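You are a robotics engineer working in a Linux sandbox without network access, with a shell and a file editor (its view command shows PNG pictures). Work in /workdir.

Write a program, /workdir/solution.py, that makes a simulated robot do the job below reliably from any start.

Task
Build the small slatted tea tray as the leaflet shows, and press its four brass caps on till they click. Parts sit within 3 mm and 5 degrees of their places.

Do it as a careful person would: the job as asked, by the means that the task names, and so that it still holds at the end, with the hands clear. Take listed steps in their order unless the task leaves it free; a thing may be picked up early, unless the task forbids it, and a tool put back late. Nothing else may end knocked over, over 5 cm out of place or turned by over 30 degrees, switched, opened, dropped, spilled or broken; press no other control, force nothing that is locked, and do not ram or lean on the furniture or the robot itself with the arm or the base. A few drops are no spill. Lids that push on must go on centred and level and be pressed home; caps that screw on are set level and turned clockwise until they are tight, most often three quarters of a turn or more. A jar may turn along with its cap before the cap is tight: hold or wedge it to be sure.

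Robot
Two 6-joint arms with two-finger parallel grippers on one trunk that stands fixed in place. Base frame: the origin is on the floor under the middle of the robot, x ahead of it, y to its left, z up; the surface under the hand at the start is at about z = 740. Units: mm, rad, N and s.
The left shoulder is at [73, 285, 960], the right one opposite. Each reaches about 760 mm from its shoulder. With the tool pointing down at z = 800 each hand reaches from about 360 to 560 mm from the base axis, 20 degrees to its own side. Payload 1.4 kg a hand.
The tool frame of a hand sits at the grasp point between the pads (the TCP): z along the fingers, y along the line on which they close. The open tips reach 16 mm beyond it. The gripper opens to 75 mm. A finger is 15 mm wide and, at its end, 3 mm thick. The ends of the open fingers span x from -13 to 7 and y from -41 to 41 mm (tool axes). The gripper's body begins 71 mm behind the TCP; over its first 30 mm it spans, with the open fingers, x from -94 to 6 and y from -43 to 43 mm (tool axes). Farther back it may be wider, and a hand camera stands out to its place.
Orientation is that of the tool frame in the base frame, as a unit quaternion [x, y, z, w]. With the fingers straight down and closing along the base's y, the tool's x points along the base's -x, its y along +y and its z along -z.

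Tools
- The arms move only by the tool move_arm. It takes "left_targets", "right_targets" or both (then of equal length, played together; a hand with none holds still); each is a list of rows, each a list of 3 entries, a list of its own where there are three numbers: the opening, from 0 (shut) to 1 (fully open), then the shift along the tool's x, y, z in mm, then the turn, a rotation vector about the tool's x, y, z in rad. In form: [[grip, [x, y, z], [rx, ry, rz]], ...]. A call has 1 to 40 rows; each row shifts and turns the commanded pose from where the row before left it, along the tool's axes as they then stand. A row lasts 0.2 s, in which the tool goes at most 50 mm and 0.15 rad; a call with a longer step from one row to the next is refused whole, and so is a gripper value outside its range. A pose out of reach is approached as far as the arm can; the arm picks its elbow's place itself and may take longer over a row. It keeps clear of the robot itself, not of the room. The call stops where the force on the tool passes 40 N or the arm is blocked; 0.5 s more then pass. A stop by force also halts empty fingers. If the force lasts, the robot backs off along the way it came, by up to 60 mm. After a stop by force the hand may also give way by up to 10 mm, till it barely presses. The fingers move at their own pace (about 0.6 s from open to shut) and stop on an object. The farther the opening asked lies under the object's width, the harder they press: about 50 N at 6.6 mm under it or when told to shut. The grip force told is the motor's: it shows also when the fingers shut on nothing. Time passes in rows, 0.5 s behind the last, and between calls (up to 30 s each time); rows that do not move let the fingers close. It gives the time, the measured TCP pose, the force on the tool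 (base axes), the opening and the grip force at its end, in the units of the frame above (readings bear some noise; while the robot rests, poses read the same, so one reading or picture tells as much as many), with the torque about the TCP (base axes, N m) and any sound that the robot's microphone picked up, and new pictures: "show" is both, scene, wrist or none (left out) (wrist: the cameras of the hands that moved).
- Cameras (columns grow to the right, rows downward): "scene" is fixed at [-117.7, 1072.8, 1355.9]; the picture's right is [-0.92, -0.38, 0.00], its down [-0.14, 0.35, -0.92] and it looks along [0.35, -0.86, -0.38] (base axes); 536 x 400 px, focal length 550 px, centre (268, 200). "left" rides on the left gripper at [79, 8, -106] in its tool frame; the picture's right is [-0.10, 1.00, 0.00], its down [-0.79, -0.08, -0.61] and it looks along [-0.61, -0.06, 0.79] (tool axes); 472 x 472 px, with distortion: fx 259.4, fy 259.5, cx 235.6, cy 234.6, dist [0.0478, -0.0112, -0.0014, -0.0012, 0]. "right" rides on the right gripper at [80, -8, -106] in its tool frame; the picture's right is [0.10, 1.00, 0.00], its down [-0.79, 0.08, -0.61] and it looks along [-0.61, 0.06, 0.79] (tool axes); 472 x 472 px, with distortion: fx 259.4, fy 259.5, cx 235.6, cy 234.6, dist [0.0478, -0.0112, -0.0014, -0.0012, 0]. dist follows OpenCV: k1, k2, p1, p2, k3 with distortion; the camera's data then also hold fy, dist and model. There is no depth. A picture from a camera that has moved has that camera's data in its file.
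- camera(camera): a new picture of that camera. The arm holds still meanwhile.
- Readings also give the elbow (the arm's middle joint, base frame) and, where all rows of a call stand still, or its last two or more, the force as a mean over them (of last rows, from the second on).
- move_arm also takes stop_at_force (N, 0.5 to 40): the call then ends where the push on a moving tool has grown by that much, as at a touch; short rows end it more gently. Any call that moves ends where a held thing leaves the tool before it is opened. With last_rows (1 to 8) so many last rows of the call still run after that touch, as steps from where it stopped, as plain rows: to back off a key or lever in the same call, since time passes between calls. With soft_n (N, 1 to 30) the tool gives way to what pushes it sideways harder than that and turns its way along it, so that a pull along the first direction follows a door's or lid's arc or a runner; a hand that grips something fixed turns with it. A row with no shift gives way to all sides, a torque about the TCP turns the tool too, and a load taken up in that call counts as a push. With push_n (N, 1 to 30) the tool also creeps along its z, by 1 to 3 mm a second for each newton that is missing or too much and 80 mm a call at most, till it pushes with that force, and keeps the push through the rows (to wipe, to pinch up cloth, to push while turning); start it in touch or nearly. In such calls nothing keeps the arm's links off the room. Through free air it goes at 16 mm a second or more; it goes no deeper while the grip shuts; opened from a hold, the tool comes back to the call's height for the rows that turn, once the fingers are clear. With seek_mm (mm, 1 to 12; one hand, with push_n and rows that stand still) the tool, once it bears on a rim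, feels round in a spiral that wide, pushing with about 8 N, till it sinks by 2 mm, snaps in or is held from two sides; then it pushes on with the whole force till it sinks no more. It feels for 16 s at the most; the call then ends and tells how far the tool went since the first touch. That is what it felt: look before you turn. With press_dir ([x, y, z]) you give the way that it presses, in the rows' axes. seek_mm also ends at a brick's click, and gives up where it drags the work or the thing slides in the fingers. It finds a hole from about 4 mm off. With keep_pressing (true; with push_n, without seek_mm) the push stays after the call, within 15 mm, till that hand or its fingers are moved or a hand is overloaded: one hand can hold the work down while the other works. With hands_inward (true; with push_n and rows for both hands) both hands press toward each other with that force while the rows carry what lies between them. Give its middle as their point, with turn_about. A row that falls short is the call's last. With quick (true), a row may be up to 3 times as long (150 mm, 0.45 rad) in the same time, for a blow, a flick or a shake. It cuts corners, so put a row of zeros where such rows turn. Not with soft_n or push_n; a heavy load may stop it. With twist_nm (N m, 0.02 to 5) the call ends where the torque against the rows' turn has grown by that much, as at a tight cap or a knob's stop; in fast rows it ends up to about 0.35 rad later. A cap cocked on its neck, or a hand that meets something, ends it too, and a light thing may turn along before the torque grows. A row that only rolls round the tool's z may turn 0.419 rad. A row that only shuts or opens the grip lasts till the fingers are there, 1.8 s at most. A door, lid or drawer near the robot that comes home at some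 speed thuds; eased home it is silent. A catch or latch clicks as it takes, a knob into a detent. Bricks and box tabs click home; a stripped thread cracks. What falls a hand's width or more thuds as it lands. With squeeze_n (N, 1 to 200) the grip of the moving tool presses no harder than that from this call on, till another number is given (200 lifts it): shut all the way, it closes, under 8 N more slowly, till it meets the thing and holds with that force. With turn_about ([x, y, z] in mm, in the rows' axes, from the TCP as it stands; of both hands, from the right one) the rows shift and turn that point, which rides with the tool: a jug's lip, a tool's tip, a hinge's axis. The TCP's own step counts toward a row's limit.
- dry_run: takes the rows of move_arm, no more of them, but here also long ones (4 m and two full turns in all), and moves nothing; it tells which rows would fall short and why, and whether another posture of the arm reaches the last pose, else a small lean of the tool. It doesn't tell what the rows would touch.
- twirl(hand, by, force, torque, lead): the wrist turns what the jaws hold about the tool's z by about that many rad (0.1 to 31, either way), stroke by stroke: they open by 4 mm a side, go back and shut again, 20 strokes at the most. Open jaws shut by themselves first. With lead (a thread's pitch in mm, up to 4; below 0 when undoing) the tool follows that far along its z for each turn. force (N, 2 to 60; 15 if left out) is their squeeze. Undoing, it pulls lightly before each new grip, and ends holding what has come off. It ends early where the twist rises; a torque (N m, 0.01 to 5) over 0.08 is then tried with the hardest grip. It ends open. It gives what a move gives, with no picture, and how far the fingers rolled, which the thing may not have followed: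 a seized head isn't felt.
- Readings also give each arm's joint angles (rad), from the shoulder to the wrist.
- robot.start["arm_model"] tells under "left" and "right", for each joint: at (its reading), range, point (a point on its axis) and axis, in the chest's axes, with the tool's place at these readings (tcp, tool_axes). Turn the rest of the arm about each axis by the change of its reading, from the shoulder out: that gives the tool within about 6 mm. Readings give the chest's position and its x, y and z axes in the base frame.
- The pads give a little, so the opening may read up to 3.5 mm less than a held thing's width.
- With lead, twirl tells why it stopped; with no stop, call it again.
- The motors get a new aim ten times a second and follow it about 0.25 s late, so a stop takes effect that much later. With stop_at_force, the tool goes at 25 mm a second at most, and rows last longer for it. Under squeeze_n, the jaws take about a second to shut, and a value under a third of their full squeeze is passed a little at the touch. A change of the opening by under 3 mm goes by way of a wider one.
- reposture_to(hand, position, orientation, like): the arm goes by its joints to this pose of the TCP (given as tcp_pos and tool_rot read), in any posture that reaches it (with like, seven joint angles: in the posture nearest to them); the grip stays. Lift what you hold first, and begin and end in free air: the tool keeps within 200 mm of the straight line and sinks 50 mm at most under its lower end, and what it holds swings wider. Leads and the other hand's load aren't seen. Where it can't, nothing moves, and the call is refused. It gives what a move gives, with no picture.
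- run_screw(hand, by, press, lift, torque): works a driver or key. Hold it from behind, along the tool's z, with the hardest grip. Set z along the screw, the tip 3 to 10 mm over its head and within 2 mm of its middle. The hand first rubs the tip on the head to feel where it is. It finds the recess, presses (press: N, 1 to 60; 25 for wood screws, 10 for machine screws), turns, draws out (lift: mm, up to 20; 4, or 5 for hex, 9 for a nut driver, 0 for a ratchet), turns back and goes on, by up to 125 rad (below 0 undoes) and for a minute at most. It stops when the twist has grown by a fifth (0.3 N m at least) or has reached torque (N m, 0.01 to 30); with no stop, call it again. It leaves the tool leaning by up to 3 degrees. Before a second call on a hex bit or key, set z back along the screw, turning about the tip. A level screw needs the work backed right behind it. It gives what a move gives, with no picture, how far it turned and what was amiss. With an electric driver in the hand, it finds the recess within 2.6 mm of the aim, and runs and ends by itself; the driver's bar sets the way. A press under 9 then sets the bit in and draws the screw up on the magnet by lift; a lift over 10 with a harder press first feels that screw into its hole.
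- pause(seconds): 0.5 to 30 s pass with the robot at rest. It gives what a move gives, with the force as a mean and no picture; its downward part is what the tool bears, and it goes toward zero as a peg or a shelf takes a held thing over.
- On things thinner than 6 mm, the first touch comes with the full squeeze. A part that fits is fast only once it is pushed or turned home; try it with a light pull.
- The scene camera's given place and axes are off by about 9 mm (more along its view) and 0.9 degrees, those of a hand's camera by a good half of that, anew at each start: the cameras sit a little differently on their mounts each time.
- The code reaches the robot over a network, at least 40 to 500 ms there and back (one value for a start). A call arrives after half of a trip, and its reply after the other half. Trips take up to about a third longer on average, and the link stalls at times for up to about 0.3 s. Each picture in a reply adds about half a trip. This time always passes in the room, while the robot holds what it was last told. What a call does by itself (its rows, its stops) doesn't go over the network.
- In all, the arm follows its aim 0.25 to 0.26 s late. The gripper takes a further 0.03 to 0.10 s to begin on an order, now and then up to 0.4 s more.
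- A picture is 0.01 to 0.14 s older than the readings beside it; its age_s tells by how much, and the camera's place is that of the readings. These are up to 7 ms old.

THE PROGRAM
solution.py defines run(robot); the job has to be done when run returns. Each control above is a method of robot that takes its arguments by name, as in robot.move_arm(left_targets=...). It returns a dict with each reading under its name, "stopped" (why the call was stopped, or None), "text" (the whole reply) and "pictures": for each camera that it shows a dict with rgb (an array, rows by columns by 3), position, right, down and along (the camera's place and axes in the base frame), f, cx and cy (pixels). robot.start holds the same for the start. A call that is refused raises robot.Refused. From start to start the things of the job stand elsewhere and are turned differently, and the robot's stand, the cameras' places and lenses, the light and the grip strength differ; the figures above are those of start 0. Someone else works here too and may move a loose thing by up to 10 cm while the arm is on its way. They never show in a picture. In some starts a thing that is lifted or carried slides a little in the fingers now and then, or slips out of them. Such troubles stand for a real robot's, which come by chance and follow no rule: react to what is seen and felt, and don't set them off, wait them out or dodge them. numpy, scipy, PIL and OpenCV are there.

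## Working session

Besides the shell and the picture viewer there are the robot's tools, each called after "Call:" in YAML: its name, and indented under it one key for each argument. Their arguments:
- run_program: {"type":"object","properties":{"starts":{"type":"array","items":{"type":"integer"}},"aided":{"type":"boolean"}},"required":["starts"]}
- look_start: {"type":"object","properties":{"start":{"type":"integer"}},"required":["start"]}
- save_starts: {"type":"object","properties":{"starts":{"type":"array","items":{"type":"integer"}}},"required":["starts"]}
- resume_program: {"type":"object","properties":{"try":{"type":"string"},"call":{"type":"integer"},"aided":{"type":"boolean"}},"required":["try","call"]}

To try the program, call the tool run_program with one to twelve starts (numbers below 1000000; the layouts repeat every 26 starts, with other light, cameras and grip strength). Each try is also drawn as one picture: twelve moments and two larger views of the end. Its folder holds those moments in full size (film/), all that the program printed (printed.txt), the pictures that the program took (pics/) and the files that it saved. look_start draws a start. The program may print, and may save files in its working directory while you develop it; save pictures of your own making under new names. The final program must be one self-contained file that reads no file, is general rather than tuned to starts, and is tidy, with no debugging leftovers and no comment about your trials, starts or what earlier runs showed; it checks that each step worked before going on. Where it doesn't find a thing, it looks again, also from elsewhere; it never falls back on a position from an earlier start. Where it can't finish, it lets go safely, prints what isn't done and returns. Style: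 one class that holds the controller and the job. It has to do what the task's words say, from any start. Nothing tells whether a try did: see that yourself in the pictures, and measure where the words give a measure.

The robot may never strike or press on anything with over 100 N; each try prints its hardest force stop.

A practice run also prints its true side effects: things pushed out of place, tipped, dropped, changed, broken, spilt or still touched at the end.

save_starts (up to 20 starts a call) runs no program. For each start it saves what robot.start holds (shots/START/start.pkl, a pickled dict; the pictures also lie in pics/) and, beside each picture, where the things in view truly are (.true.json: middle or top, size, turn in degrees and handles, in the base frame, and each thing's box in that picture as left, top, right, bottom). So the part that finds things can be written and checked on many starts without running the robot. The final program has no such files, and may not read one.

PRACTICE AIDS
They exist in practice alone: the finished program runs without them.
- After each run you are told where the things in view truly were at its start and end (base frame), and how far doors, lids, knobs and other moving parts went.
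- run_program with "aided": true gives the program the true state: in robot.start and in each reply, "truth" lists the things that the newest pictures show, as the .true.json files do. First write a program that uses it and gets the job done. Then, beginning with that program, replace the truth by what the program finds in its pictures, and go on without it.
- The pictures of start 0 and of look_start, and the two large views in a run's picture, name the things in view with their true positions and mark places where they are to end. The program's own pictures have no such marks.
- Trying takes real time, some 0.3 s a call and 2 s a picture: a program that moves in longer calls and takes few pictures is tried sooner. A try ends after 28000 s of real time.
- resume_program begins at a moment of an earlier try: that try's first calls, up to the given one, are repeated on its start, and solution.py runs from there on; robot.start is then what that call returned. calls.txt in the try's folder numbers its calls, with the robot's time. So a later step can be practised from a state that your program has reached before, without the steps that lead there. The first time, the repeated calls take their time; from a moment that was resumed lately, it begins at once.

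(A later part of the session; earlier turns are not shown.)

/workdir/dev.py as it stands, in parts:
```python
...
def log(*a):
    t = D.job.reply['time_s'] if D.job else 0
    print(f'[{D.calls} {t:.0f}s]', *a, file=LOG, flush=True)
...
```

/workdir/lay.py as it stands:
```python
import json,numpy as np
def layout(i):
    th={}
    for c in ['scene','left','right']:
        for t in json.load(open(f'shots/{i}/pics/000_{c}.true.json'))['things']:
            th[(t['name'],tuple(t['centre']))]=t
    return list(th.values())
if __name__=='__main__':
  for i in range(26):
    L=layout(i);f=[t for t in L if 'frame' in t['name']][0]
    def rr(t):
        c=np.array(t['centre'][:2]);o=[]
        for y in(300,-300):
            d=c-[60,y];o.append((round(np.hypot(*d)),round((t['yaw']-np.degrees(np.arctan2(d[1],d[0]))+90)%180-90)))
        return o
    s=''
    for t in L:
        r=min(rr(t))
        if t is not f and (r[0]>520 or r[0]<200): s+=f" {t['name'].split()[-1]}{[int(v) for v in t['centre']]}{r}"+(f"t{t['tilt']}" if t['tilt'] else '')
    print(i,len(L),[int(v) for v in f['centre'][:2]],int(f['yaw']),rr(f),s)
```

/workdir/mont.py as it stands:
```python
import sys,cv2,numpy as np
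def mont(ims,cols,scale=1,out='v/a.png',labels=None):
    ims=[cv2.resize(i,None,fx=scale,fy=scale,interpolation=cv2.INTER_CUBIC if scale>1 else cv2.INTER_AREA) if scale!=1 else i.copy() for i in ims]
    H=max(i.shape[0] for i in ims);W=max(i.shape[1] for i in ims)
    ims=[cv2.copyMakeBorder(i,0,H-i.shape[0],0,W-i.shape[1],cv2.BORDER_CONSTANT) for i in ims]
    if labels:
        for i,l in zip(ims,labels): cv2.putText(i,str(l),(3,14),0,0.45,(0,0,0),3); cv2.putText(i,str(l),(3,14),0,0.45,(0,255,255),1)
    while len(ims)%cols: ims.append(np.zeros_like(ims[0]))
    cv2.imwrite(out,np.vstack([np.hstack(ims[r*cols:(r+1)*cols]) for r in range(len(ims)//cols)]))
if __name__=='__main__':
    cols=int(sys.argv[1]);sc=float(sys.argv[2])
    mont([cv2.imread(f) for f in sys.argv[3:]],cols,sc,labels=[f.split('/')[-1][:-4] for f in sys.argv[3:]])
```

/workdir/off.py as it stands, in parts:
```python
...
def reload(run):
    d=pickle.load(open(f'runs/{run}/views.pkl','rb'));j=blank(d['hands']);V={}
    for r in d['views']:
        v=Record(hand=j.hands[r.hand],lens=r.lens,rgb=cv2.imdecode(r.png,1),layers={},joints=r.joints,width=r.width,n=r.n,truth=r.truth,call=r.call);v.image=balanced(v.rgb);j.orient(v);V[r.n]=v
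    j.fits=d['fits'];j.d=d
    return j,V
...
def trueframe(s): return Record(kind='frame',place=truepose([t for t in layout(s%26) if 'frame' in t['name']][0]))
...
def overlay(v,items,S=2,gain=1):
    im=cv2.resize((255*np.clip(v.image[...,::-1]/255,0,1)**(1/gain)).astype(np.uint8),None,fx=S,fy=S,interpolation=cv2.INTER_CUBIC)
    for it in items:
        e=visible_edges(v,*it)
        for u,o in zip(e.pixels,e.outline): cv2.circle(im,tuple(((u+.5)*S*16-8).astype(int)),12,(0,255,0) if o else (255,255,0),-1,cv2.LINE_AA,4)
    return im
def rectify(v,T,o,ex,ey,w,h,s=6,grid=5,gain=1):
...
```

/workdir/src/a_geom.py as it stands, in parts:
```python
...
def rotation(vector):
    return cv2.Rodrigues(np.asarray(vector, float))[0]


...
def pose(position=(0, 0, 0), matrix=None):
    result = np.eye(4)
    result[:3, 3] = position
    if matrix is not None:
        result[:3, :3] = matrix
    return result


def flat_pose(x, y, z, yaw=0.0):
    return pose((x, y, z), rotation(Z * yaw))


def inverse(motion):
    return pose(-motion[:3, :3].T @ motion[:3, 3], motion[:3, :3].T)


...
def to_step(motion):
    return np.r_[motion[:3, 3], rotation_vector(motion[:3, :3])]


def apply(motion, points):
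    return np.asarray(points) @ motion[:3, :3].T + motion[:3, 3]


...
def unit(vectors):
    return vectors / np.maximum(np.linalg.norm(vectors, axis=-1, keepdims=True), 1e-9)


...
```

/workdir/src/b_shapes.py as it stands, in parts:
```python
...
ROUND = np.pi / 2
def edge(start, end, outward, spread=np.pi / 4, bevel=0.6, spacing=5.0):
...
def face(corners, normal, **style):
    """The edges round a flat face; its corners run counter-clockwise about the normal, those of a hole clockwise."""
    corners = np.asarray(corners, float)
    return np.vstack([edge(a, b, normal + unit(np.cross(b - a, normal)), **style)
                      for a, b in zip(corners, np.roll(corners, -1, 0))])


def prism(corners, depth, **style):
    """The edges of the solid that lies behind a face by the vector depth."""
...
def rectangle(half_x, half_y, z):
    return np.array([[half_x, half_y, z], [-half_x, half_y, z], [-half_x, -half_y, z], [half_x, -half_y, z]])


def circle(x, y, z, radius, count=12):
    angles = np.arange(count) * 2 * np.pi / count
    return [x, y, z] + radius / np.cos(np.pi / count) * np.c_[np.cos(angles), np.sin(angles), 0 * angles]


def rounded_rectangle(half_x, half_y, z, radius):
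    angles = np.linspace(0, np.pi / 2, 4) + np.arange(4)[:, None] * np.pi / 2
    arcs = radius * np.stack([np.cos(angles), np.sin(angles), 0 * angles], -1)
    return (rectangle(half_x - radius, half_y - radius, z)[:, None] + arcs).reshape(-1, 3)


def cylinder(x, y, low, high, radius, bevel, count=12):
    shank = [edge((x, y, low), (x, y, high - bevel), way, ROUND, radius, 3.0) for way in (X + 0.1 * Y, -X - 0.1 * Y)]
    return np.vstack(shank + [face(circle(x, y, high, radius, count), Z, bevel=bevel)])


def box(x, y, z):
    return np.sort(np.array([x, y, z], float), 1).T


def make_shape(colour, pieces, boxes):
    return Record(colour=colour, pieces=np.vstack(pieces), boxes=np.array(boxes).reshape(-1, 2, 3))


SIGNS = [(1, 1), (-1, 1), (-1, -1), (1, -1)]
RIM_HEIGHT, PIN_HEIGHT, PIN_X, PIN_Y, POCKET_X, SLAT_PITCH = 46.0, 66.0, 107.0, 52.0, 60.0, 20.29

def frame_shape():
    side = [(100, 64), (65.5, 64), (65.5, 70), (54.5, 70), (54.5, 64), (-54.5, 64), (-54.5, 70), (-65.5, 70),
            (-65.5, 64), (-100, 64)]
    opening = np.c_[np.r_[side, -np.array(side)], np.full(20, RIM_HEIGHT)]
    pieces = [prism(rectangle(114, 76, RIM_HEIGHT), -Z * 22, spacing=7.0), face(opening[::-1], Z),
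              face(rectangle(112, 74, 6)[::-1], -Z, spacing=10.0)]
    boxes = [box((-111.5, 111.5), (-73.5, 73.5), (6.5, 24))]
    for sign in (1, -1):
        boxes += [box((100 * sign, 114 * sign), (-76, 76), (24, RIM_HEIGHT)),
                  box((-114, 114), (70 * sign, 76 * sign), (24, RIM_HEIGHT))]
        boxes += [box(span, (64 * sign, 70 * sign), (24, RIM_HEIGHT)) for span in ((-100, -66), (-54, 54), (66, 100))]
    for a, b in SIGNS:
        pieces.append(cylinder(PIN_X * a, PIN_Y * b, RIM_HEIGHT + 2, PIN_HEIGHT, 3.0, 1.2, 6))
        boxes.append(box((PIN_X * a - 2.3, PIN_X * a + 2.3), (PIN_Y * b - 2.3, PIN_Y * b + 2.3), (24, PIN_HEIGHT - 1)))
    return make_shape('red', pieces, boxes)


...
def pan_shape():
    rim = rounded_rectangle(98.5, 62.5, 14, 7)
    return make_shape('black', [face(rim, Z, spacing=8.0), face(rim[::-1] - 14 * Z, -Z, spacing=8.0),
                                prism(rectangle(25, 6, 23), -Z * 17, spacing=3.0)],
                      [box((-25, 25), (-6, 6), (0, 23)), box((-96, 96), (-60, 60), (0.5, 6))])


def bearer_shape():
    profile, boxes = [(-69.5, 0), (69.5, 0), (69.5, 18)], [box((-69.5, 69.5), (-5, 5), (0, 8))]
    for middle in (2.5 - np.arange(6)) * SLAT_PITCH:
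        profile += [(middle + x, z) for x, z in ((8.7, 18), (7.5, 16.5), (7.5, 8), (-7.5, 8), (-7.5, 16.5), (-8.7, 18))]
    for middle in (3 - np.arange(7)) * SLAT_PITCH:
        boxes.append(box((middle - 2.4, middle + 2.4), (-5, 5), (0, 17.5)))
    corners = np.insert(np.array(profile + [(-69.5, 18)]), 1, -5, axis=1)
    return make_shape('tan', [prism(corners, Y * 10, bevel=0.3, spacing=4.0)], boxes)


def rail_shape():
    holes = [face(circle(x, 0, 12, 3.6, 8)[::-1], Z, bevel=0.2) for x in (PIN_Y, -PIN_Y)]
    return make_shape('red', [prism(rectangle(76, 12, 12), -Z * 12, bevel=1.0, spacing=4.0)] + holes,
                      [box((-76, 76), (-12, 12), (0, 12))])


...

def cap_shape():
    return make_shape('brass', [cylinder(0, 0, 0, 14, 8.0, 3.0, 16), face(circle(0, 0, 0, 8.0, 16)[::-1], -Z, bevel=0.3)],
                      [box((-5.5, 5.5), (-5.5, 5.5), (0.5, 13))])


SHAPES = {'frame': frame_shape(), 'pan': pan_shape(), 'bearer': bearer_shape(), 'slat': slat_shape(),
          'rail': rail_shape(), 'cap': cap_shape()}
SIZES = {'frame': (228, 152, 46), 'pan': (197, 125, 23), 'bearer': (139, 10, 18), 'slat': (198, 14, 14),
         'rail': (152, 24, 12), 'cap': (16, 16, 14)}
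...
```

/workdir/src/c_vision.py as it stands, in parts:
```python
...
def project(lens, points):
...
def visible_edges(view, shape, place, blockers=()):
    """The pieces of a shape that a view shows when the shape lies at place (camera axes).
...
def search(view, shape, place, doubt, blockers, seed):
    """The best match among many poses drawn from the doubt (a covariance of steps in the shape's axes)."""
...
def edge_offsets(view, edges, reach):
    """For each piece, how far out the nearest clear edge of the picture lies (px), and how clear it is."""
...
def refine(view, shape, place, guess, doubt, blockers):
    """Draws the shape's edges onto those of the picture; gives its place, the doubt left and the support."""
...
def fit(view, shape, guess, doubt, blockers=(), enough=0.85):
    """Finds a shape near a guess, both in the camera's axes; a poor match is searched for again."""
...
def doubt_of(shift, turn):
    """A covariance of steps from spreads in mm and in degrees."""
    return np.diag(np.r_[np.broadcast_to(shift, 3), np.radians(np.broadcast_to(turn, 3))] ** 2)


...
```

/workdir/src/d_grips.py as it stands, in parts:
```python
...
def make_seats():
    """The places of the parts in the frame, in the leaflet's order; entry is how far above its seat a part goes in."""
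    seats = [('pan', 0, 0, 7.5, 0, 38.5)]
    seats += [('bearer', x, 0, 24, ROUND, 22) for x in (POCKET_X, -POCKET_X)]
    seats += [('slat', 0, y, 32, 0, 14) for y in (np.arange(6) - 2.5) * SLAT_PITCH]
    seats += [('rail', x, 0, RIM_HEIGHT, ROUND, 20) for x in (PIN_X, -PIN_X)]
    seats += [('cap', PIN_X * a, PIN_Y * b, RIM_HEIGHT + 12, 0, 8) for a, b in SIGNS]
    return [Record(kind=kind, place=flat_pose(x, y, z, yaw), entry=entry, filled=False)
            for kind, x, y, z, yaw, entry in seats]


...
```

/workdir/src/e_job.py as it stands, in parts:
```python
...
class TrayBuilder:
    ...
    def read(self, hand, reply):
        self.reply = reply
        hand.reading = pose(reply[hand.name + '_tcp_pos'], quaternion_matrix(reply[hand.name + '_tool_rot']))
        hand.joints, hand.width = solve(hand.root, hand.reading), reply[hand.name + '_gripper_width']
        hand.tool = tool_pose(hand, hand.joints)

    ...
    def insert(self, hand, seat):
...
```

View /workdir/v/a.png

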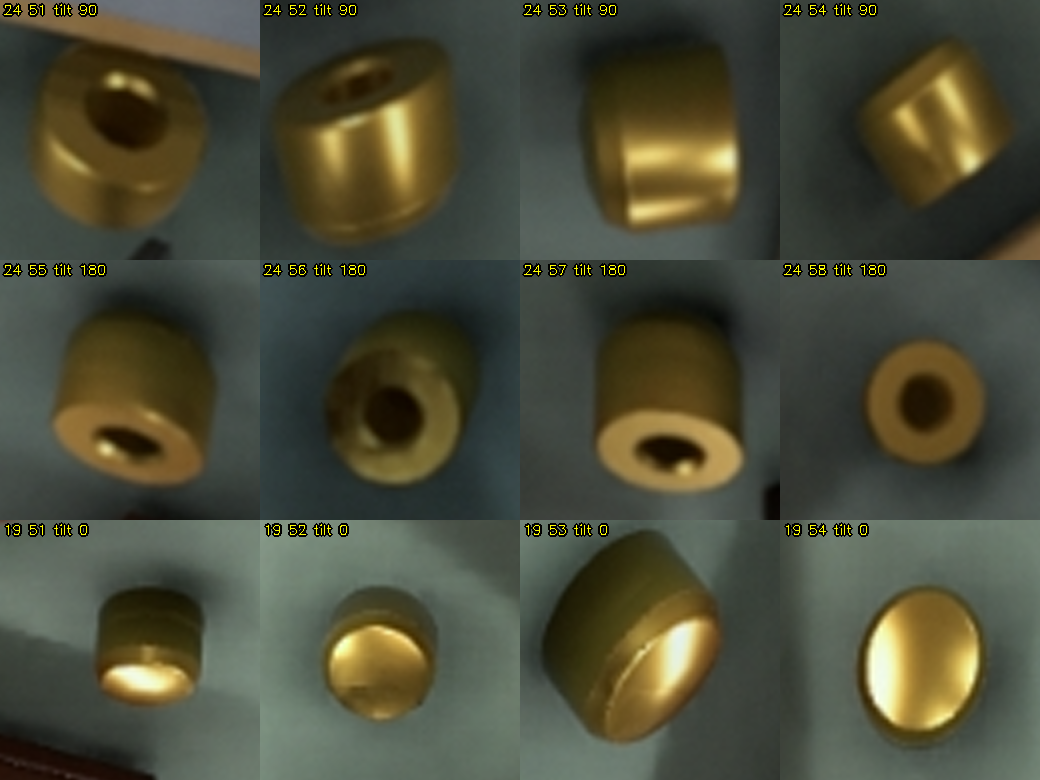

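View /workdir/v/b.png

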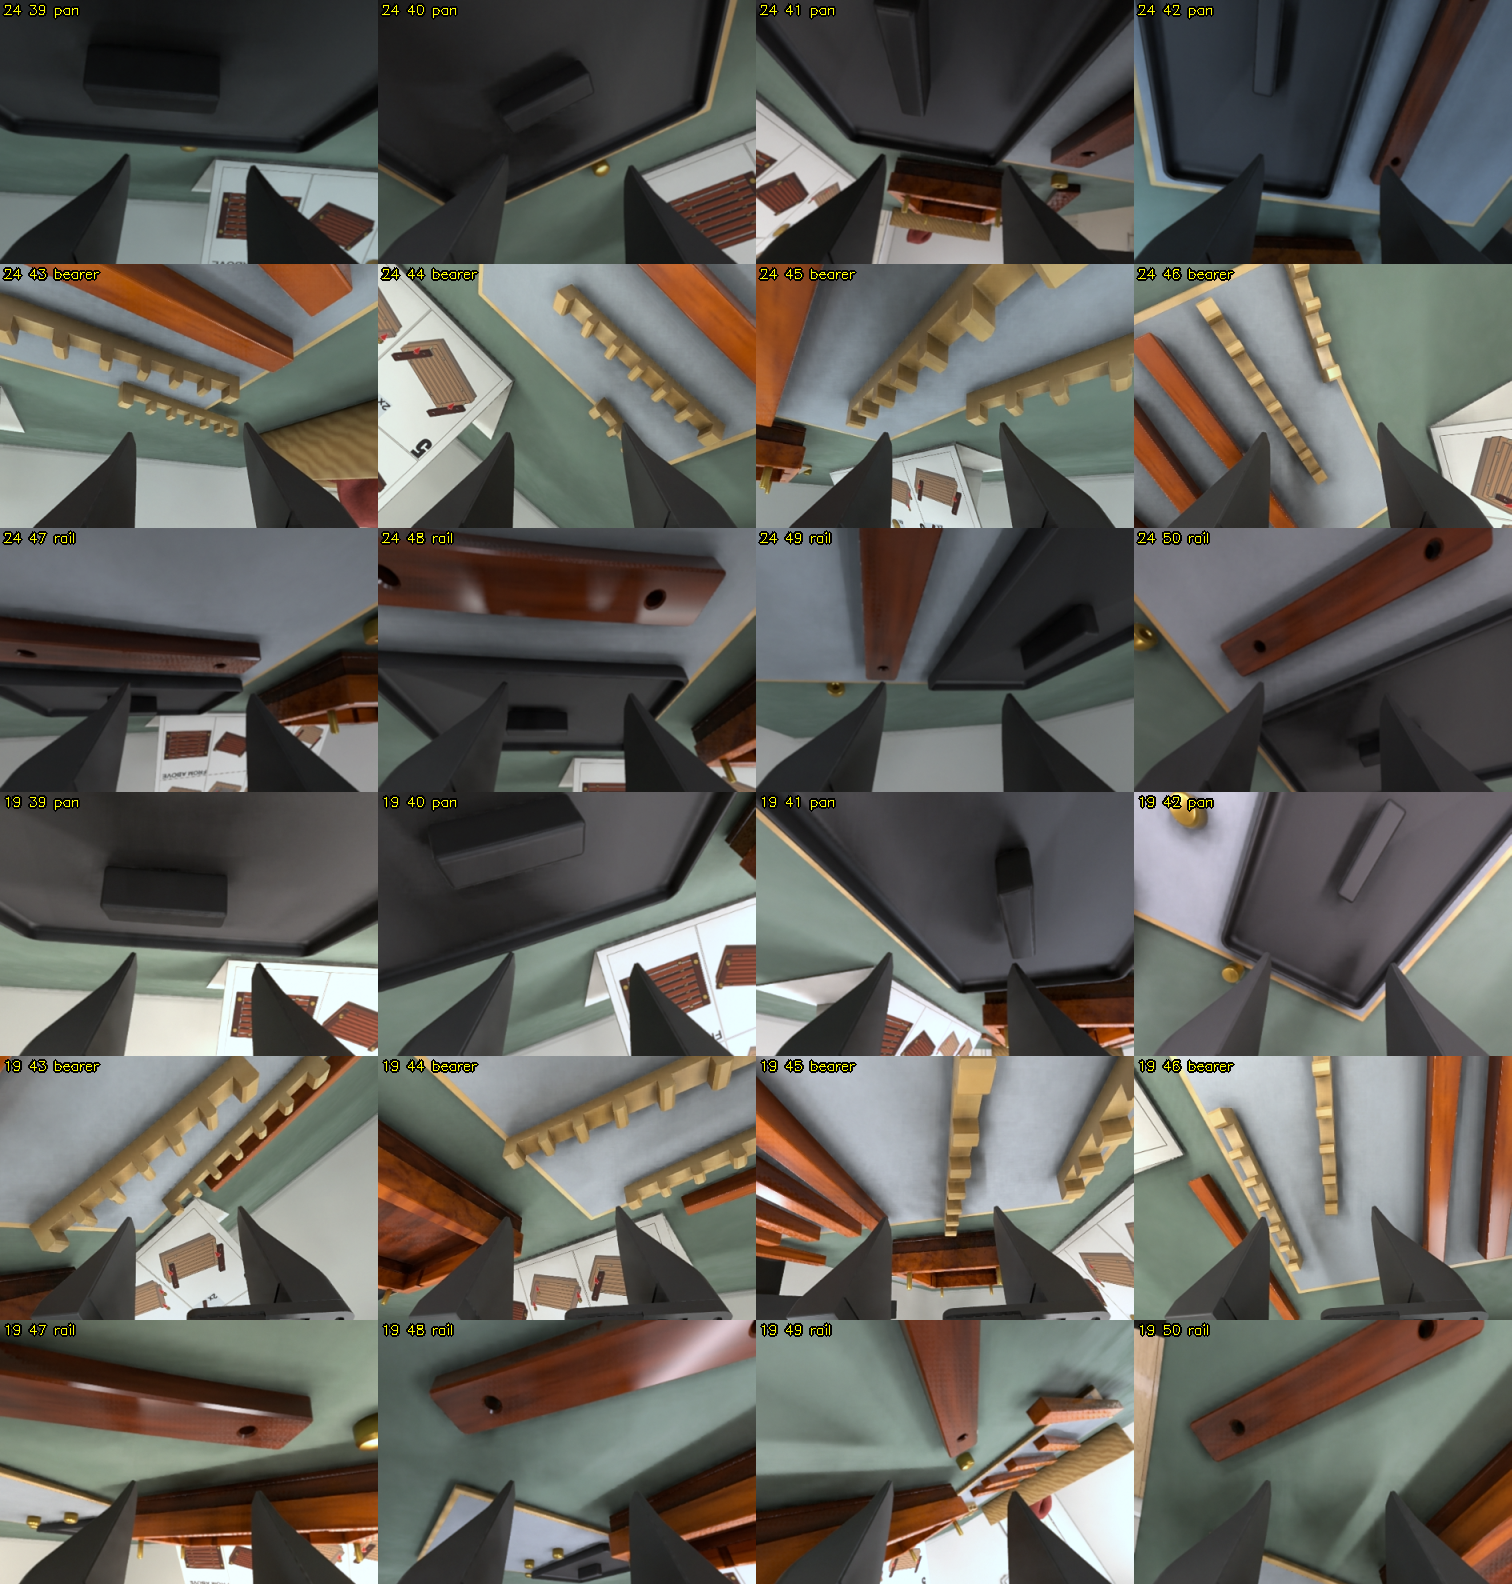

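```bash
cd /workdir && cat > t16.py <<'E'
exec(open('off.py').read())
import re
C=[]
for run in ('017_start24','017_start19'):
    j,V=reload(run)
    for l in open(f'runs/{run}/log.txt'):
        if 'CLOSE' not in l: continue
        m=re.search(r'CLOSE (\d+) (\w+) (\{.*\})',l);t=eval(m[3]);v=V[int(m[1])]
        P=flat_pose(*t['centre'],np.radians(t['yaw']))@pose((0,0,-SIZES[m[2]][2]/2))
        C.append(Record(run=run[-2:],v=v,kind=m[2],t=t,P=inverse(v.camera)@P))
if __name__=='__main__':
  ims=[]
  for c in C:
    if c.kind=='cap': continue
    f=fit(c.v,SHAPES[c.kind],c.P,doubt_of(2.5,1.2));c.f=f
    print(c.run,c.v.n,c.kind,round(f.support,2),to_step(inverse(c.P)@f.place)[:3])
    if c.kind=='bearer' and c.v.n in(43,44):
        y=5*np.sign(inverse(f.place)[1,3])
        ims.append(rectify(c.v,f.place,(-75,y,22),X,-Z,150,26,s=12,grid=2.5 ,gain=1.3))
  mont(ims,1)
E
python3 t16.py; grep -h CLOSE runs/017_start24/log.txt | grep cap | sed -n '1p;5p'
```

```text
24 39 pan 0.92 [0.39 0.16 0.24]
24 40 pan 0.57 [ 0.8  -0.99  1.45]
24 41 pan 0.71 [ 0.82 -1.47  0.53]
24 42 pan 0.85 [-0.6  -1.14 -4.99]
24 43 bearer 0.68 [2.81 1.15 2.56]
24 44 bearer 0.8 [ 3.83 -0.6   5.27]
24 45 bearer 0.71 [ 5.7  -2.86  2.34]
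24 46 bearer 0.88 [ 2.29 -1.54 -0.56]
24 47 rail 0.96 [ 0.66 -1.19  0.88]
24 48 rail 0.83 [ 0.3  -1.4   0.19]
24 49 rail 0.99 [ 1.29 -1.72  0.33]
24 50 rail 1.0 [ 0.18 -2.67  1.36]
19 39 pan 0.88 [ 0.69  1.7  -0.01]
19 40 pan 0.82 [ 0.56  1.86 -0.38]
19 41 pan 0.72 [0.06 0.51 0.89]
19 42 pan 0.77 [ 1.64 -0.03  1.38]
19 43 bearer 0.65 [-1.23 -3.64  3.86]
19 44 bearer 0.78 [-1.26 -1.9   4.47]
19 45 bearer 0.83 [-3.92 -0.96  2.76]
19 46 bearer 0.79 [-1.82  0.45  0.77]
19 47 rail 0.91 [ 1.1  -3.32  0.45]
19 48 rail 0.83 [ 0.52 -2.08 -0.95]
19 49 rail 0.91 [-8.47 -4.86 -4.45]
19 50 rail 0.99 [ 0.58 -1.67 -0.44]
[64 241s] CLOSE 51 cap {'name': 'brass cap', 'centre': [393.0, -442.0, 748.0], 'size': [16.0, 16.0, 14.0], 'yaw': 0.0, 'tilt': 90, 'foot_top_z': [739.0, 757.0]} (127.76744593837812, np.float64(26.324574544925945))
[68 260s] CLOSE 55 cap {'name': 'brass cap', 'centre': [398.0, -168.0, 747.0], 'size': [16.0, 16.0, 14.0], 'yaw': -63.0, 'tilt': 180, 'foot_top_z': [740.0, 753.0]} (140.19542779387442, np.float64(27.93292592828164))
```

View /workdir/v/a.png

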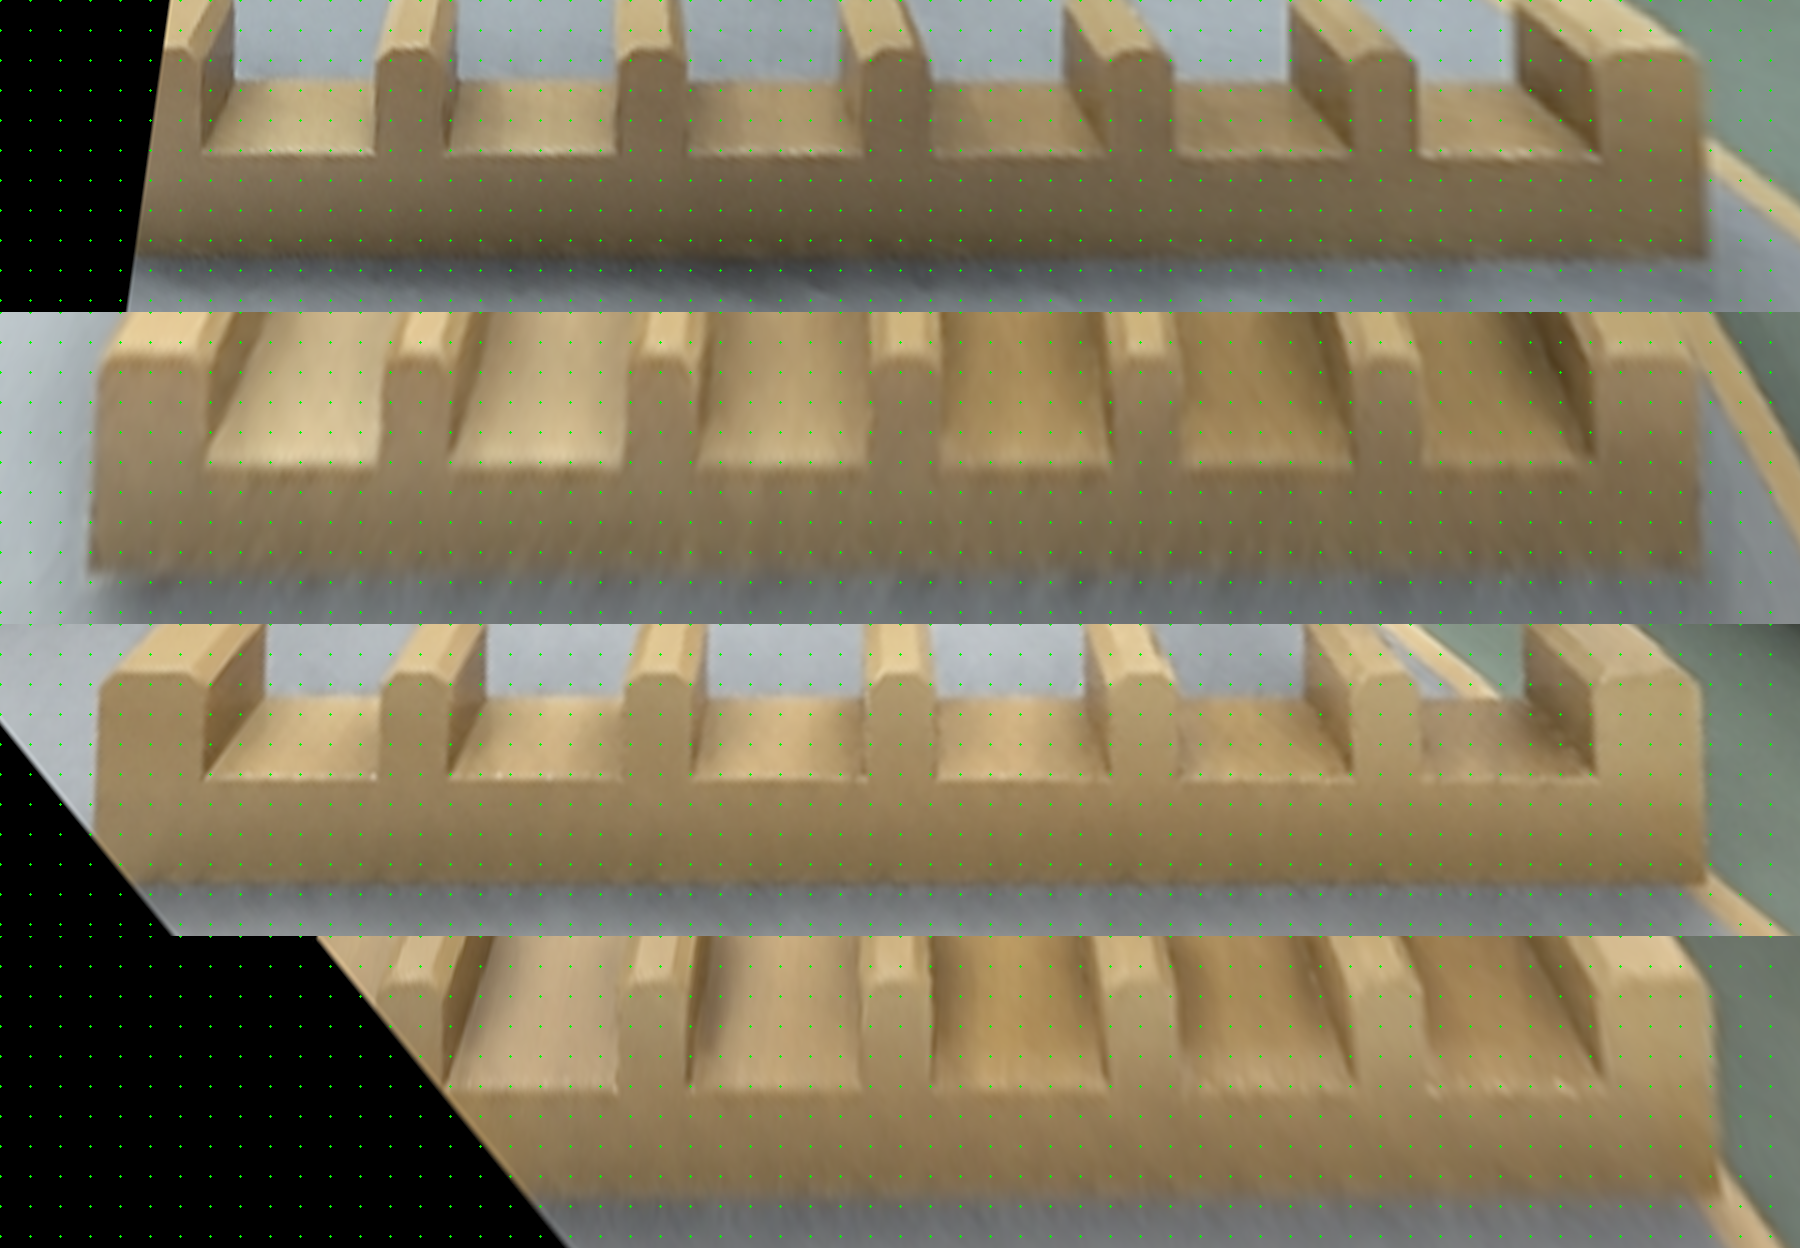

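```bash
cd /workdir && python3 - <<'E'
s=open('src/b_shapes.py').read()
s=s.replace("60.0, 20.29","60.0, 21.0")
old=s[s.index("def bearer_shape"):s.index("def rail_shape")]
new='''def bearer_shape():
    profile, boxes = [(-69.5, 0), (69.5, 0)], [box((-69.5, 69.5), (-5, 5), (0, 9))]
    for middle in (3 - np.arange(7)) * SLAT_PITCH:
        high, low = np.clip(middle + np.array([3, -3]) + 3.5 * (np.abs(middle + np.array([3, -3])) > 65) * np.sign(middle), -69.5, 69.5)
        profile += [(high, 9), (high, 16.5), (high - 1.5, 18), (low + 1.5, 18), (low, 16.5), (low, 9)]
        boxes.append(box((low + 0.3, high - 0.3), (-5, 5), (0, 17.3)))
    corners = np.insert(np.array(profile[:2] + profile[3:-1]), 1, -5, axis=1)
    return make_shape('tan', [prism(corners, Y * 10, bevel=0.2, spacing=2.0)], boxes)


'''
new=new.replace('''    for middle in (3 - np.arange(7)) * SLAT_PITCH:
        high, low = np.clip(middle + np.array([3, -3]) + 3.5 * (np.abs(middle + np.array([3, -3])) > 65) * np.sign(middle), -69.5, 69.5)
''','''    notches = (2.5 - np.arange(6)) * SLAT_PITCH
    for high, low in zip(np.r_[69.5, notches - 7.5], np.r_[notches + 7.5, -69.5]):
''')
s=s.replace(old,new)
old=s[s.index("def box("):s.index("def make_shape")]
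s=s.replace(old,'''def lathe(profile, count=16):
    """The rings of a solid turned about z; its profile (radius, height) runs counter-clockwise round the material."""
    profile = np.asarray(profile, float)
    normals = unit(np.diff(profile, axis=0)[:, ::-1] * (1, -1))
    pieces = []
    for (radius, z), before, after in zip(profile[1:], normals, normals[1:]):
        corners, (out, up) = circle(0, 0, z, radius, count), unit(before + after)
        pieces += [edge(a, b, unit((a + b) * (1, 1, 0)) * out + Z * up, np.arccos(before @ after) / 2, 0.1)
                   for a, b in zip(corners, np.roll(corners, -1, 0))]
    return np.vstack(pieces)


'''+old)
open('src/b_shapes.py','w').write(s)
E
cat > t17.py <<'E'
exec(open('t16.py').read().split("if __name__")[0])
from scipy.optimize import minimize
def shank(x,y,low,high,radius): return np.vstack([edge((x,y,low),(x,y,high),way,ROUND,radius,2.0) for way in (X+.1*Y,-X-.1*Y)])
def cap(p):
    R,z1,r2,z2,b,z3=p
    return make_shape('brass',[lathe([(b,5),(b,0),(R,0),(R,z1),(r2,z2),(3.5,z3),(0,14)]),shank(0,0,0,z1,R)],[box((-5.5,5.5),(-5.5,5.5),(.5,12.5))])
def rail(p):
    hx,hr,bev=p
    holes=[face(circle(x,0,12,hr,10)[::-1],Z,bevel=.2) for x in(hx,-hx)]
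    return make_shape('red',[prism(rectangle(76,12,12),-Z*12,bevel=bev,spacing=4.)]+holes,[box((-76,76),(-12,12),(0,12))])
def pan(p):
    h,rad,bev,fl,fw,floor,fb,lo,ins,top=p
    rim=rounded_rectangle(98.5,62.5,h,rad)
    return make_shape('black',[face(rim,Z,spacing=8.,bevel=bev),face(rounded_rectangle(98.5-ins,62.5-ins,lo,rad)[::-1],-Z,spacing=8.),prism(rectangle(fl,fw,top),-Z*(top-floor),spacing=3.,bevel=fb)],[box((-fl,fl),(-fw,fw),(0,top)),box((-96,96),(-60,60),(.5,floor))])
def quality(v,sh,P,D=doubt_of(2,1.5)):
    f=refine(v,sh,P,P,D,())
    e=visible_edges(v,sh,f.place);off,cl=edge_offsets(v,e,1.5)
    return (e.weight*cl*np.exp(-(off/.6)**2)).sum()/e.weight.sum(),f
def tune(mk,p0,cs,step):
    p=np.array(p0,float)
    for c in cs: c.P=fit(c.v,mk(p),c.P,getattr(c,'D',doubt_of(2,1.)),enough=2).place
    def tot(p): sh=mk(p);return np.mean([quality(c.v,sh,c.P)[0] for c in cs])
    best=tot(p);print('start',best)
    for it in range(4):
        for k in range(len(p)):
            for sg in(1,-1):
                while 1:
                    q=p.copy();q[k]+=sg*step[k]*(1,1,.5,.3)[it];t=tot(q)
                    if t<=best+1e-4: break
                    p,best=q,t
        for c in cs: c.P=fit(c.v,mk(p),c.P,doubt_of(1,.7),enough=2).place
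        best=tot(p);print(p,round(best,3))
    return p
if __name__=='__main__':
  ims=[]
  for c in C:
    if c.kind=='bearer': print('bearer',round(fit(c.v,SHAPES['bearer'],c.P,doubt_of(2.5,1.2)).support,2),to_step(inverse(c.P)@fit(c.v,SHAPES['bearer'],c.P,doubt_of(2.5,1.2)).place)[:3])
  cs=[c for c in C if c.kind=='cap']
  for c in cs:
    if c.t['tilt']:
        best=None
        for a in np.arange(0,360,30 if c.t['tilt']==90 else 400):
            P=inverse(c.v.camera)@flat_pose(*c.t['centre'],np.radians(a))@pose((0,0,0),rotation(Y*np.radians(c.t['tilt'])))@pose((0,0,-7))
            f=fit(c.v,cap((8,10.5,6.8,12.5,3.8,13.6)),P,doubt_of(2,(6,2,1)),enough=0)
            if best is None or f.support>best.support: best=f
        c.P=best.place
  p=tune(cap,(8,10.5,6.8,12.5,3.8,13.6),cs,[0,.3,.3,.3,.2,.2])
  for c in cs:
    u=project(c.v.lens,apply(c.P,Z*7)).astype(int);im=overlay(c.v,[(cap(p),c.P)],S=4)
    ims.append(cv2.copyMakeBorder(im,200,200,200,200,0)[u[1]*4+70:u[1]*4+330,u[0]*4+70:u[0]*4+330])
  mont(ims,6)
  tune(rail,(52,3.6,1),[c for c in C if c.kind=='rail'],[.3,.2,.3])
  cs=[c for c in C if c.kind=='pan']
  p=tune(pan,(12,7,1,25,6,3,.8,0,0,23),cs,[1,1,.4,.5,.3,1,.3,1,.7,0])
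  mont([overlay(c.v,[(pan(p),c.P)],S=1,gain=2)[:300] for c in cs],4,out='v/b.png')
E
time python3 t17.py
```

```text
bearer 0.93 [ 3.43 -1.96  0.12]
bearer 0.95 [ 4.14 -2.86  0.68]
bearer 0.93 [ 3.51 -3.59  0.74]
bearer 0.93 [ 2.62 -1.52 -0.19]
bearer 0.95 [-1.05 -0.85  1.26]
bearer 0.96 [-1.32 -0.57  1.67]
bearer 0.9 [-2.4  -0.88  1.77]
bearer 0.85 [-1.82  0.45  0.47]
start 0.7099917060878885
[ 8.   9.9  5.9 12.8  3.8 13.6] 0.74
[ 8.   9.9  5.9 12.5  3.8 13.6] 0.735
[ 8.   9.9  5.9 12.5  3.8 13.6] 0.739
[ 8.    9.81  6.08 12.5   3.74 13.54] 0.746
start 0.8116337629835753
[52.   3.6  0.7] 0.829
[52.   3.4  0.7] 0.831
[52.   3.4  0.7] 0.831
[52.   3.4  0.7] 0.831
start 0.5771230203662083
[13.   8.   0.2 24.   5.7  5.   1.1  0.   0.  23. ] 0.717
[13.   9.   0.2 24.5  5.7  5.   0.5  0.   0.  23. ] 0.737
[14.    8.5   0.2  24.75  5.7   5.5   0.5   0.    0.   23.  ] 0.75
[14.6   7.9   0.56 24.75  5.7   5.2   0.5   0.    0.   23.  ] 0.764
real	0m20.410s
user	0m29.276s
sys	0m1.547s
```

View /workdir/v/a.png

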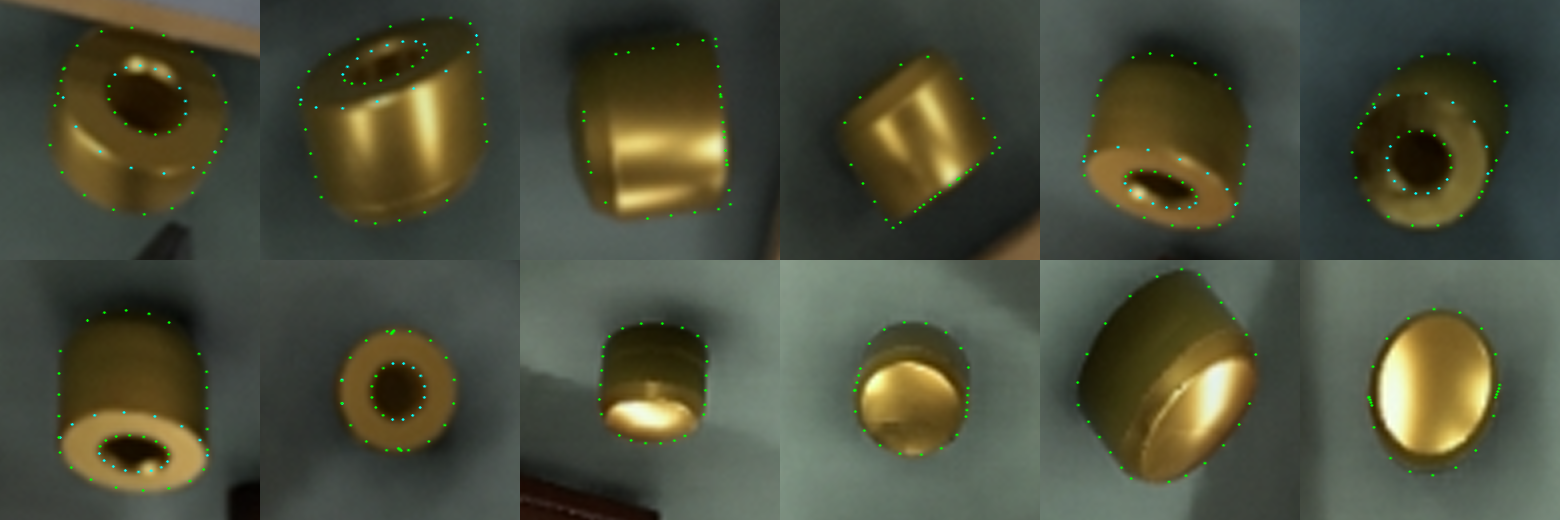

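View /workdir/v/b.png

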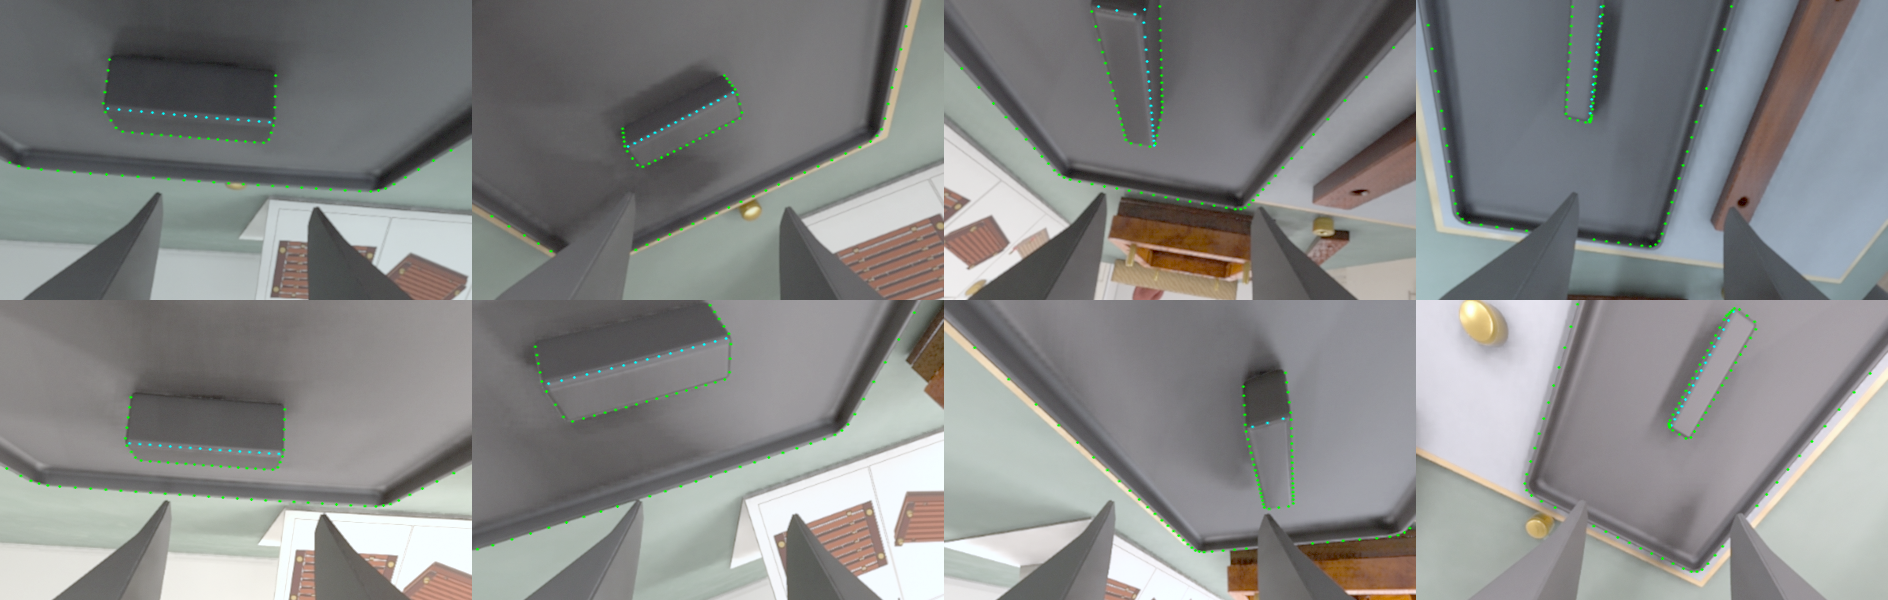

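```bash
cd /workdir && python3 - <<'E'
s=open('src/b_shapes.py').read()
old=s[s.index("def cylinder("):s.index("def lathe(")]
s=s.replace(old,'''def shank(x, y, low, high, radius):
    return np.vstack([edge((x, y, low), (x, y, high), way, ROUND, radius, 2.5) for way in (X + 0.1 * Y, -X - 0.1 * Y)])


''')
s=s.replace("""        pieces.append(cylinder(PIN_X * a, PIN_Y * b, RIM_HEIGHT + 2, PIN_HEIGHT, 3.0, 1.2, 6))
""","""        pieces += [shank(PIN_X * a, PIN_Y * b, RIM_HEIGHT + 2, PIN_HEIGHT - 1.2, 3.0),
                   face(circle(PIN_X * a, PIN_Y * b, PIN_HEIGHT, 3.0, 6), Z, bevel=1.2)]
""")
old=s[s.index("def cap_shape("):s.index("SHAPES =")]
s=s.replace(old,'''def cap_shape():
    profile = [(3.75, 5), (3.75, 0), (8, 0), (8, 10.2), (6.2, 12.6), (3.5, 13.55), (0, 14)]
    return make_shape('brass', [lathe(profile), shank(0, 0, 0, 10.2, 8.0)], [box((-5.5, 5.5), (-5.5, 5.5), (0.5, 12.5))])


''')
s=s.replace("rounded_rectangle(98.5, 62.5, 14, 7)","rounded_rectangle(98.5, 62.5, 14.5, 8)").replace("rim[::-1] - 14 * Z","rim[::-1] - 14.5 * Z").replace("prism(rectangle(25, 6, 23), -Z * 17, spacing=3.0)","prism(rectangle(24.8, 5.8, 23), -Z * 18, spacing=3.0)")
s=s.replace("circle(x, 0, 12, 3.6, 8)","circle(x, 0, 12, 3.45, 10)").replace("-Z * 12, bevel=1.0","-Z * 12, bevel=0.75")
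open('src/b_shapes.py','w').write(s)
s=open('src/d_grips.py').read()
s=s.replace("('bearer', x, 0, 24, ROUND, 22)","('bearer', x, 0, 23, ROUND, 23)").replace("-20.3","-21").replace("-40.6","-42").replace("(20.3","(21")
open('src/d_grips.py','w').write(s)
E
cat > t18.py <<'E'
exec(open('t17.py').read().split("if __name__=='__main__':\n  ims")[0])
def frame(p):
    L,W,ox,oy,px,pw,pe,bev,ib,nx,ny,nr,nh,dep,fl,fw,fz=p
    side=[(ox,oy),(px+pw,oy),(px+pw,pe),(px-pw,pe),(px-pw,oy),(-px+pw,oy),(-px+pw,pe),(-px-pw,pe),(-px-pw,oy),(-ox,oy)]
    opening=np.c_[np.r_[side,-np.array(side)],np.full(20,46.)]
    pieces=[prism(rectangle(L,W,46),-Z*dep,spacing=7.,bevel=bev),face(opening[::-1],Z,bevel=ib),face(rectangle(fl,fw,fz)[::-1],-Z,spacing=10.)]
    for a,b in SIGNS: pieces+=[shank(nx*a,ny*b,48,nh-1.2,nr),face(circle(nx*a,ny*b,nh,nr,6),Z,bevel=1.2)]
    return make_shape('red',pieces,SHAPES['frame'].boxes)
cs=[]
for run,s in(('017_start24',24),('017_start19',19),('016_start8',8),('012_start5',5)):
    j,V=reload(run);F=trueframe(s).place
    for n in list(range(23,39,2))+([43,50] if s==8 else []):
        cs.append(Record(v=V[n],P=inverse(V[n].camera)@F,D=doubt_of(3,1.)))
p=tune(frame,(114,76,100,64,60,5.5,70,.6,.6,107,52,3,66,22,112,74,6),cs,[0,.3,.3,.3,.3,.3,.3,.3,.3,.3,.3,.2,.5,1,.7,.7,1])
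j,V=reload('016_start8');v=V[43];f=fit(v,frame(p),inverse(v.camera)@trueframe(8).place,doubt_of(2,1))
mont([overlay(v,[(frame(p),f.place)],S=3,gain=1.6)[:1000]],1)
E
time python3 t18.py
```

```text
start 0.783041033162585
[114.   76.   99.7  64.   60.    5.2  70.    0.3   0.6 107.   52.    2.8  65.5  22.  112.   74.    6. ] 0.795
[114.   76.  100.   64.   60.    5.2  70.    0.3   0.3 107.   52.    2.8  65.5  22.  112.   74.    6. ] 0.8
[114.    76.    99.85  64.    60.     5.35  70.     0.45   0.3  107.    52.     2.9   65.75  22.   112.    73.65   5.5 ] 0.807
[114.    76.    99.94  64.    60.     5.35  70.     0.27   0.3  107.    52.     2.9   65.6   22.   111.79  73.65   5.5 ] 0.81
real	1m40.477s
user	2m3.081s
sys	0m3.594s
```

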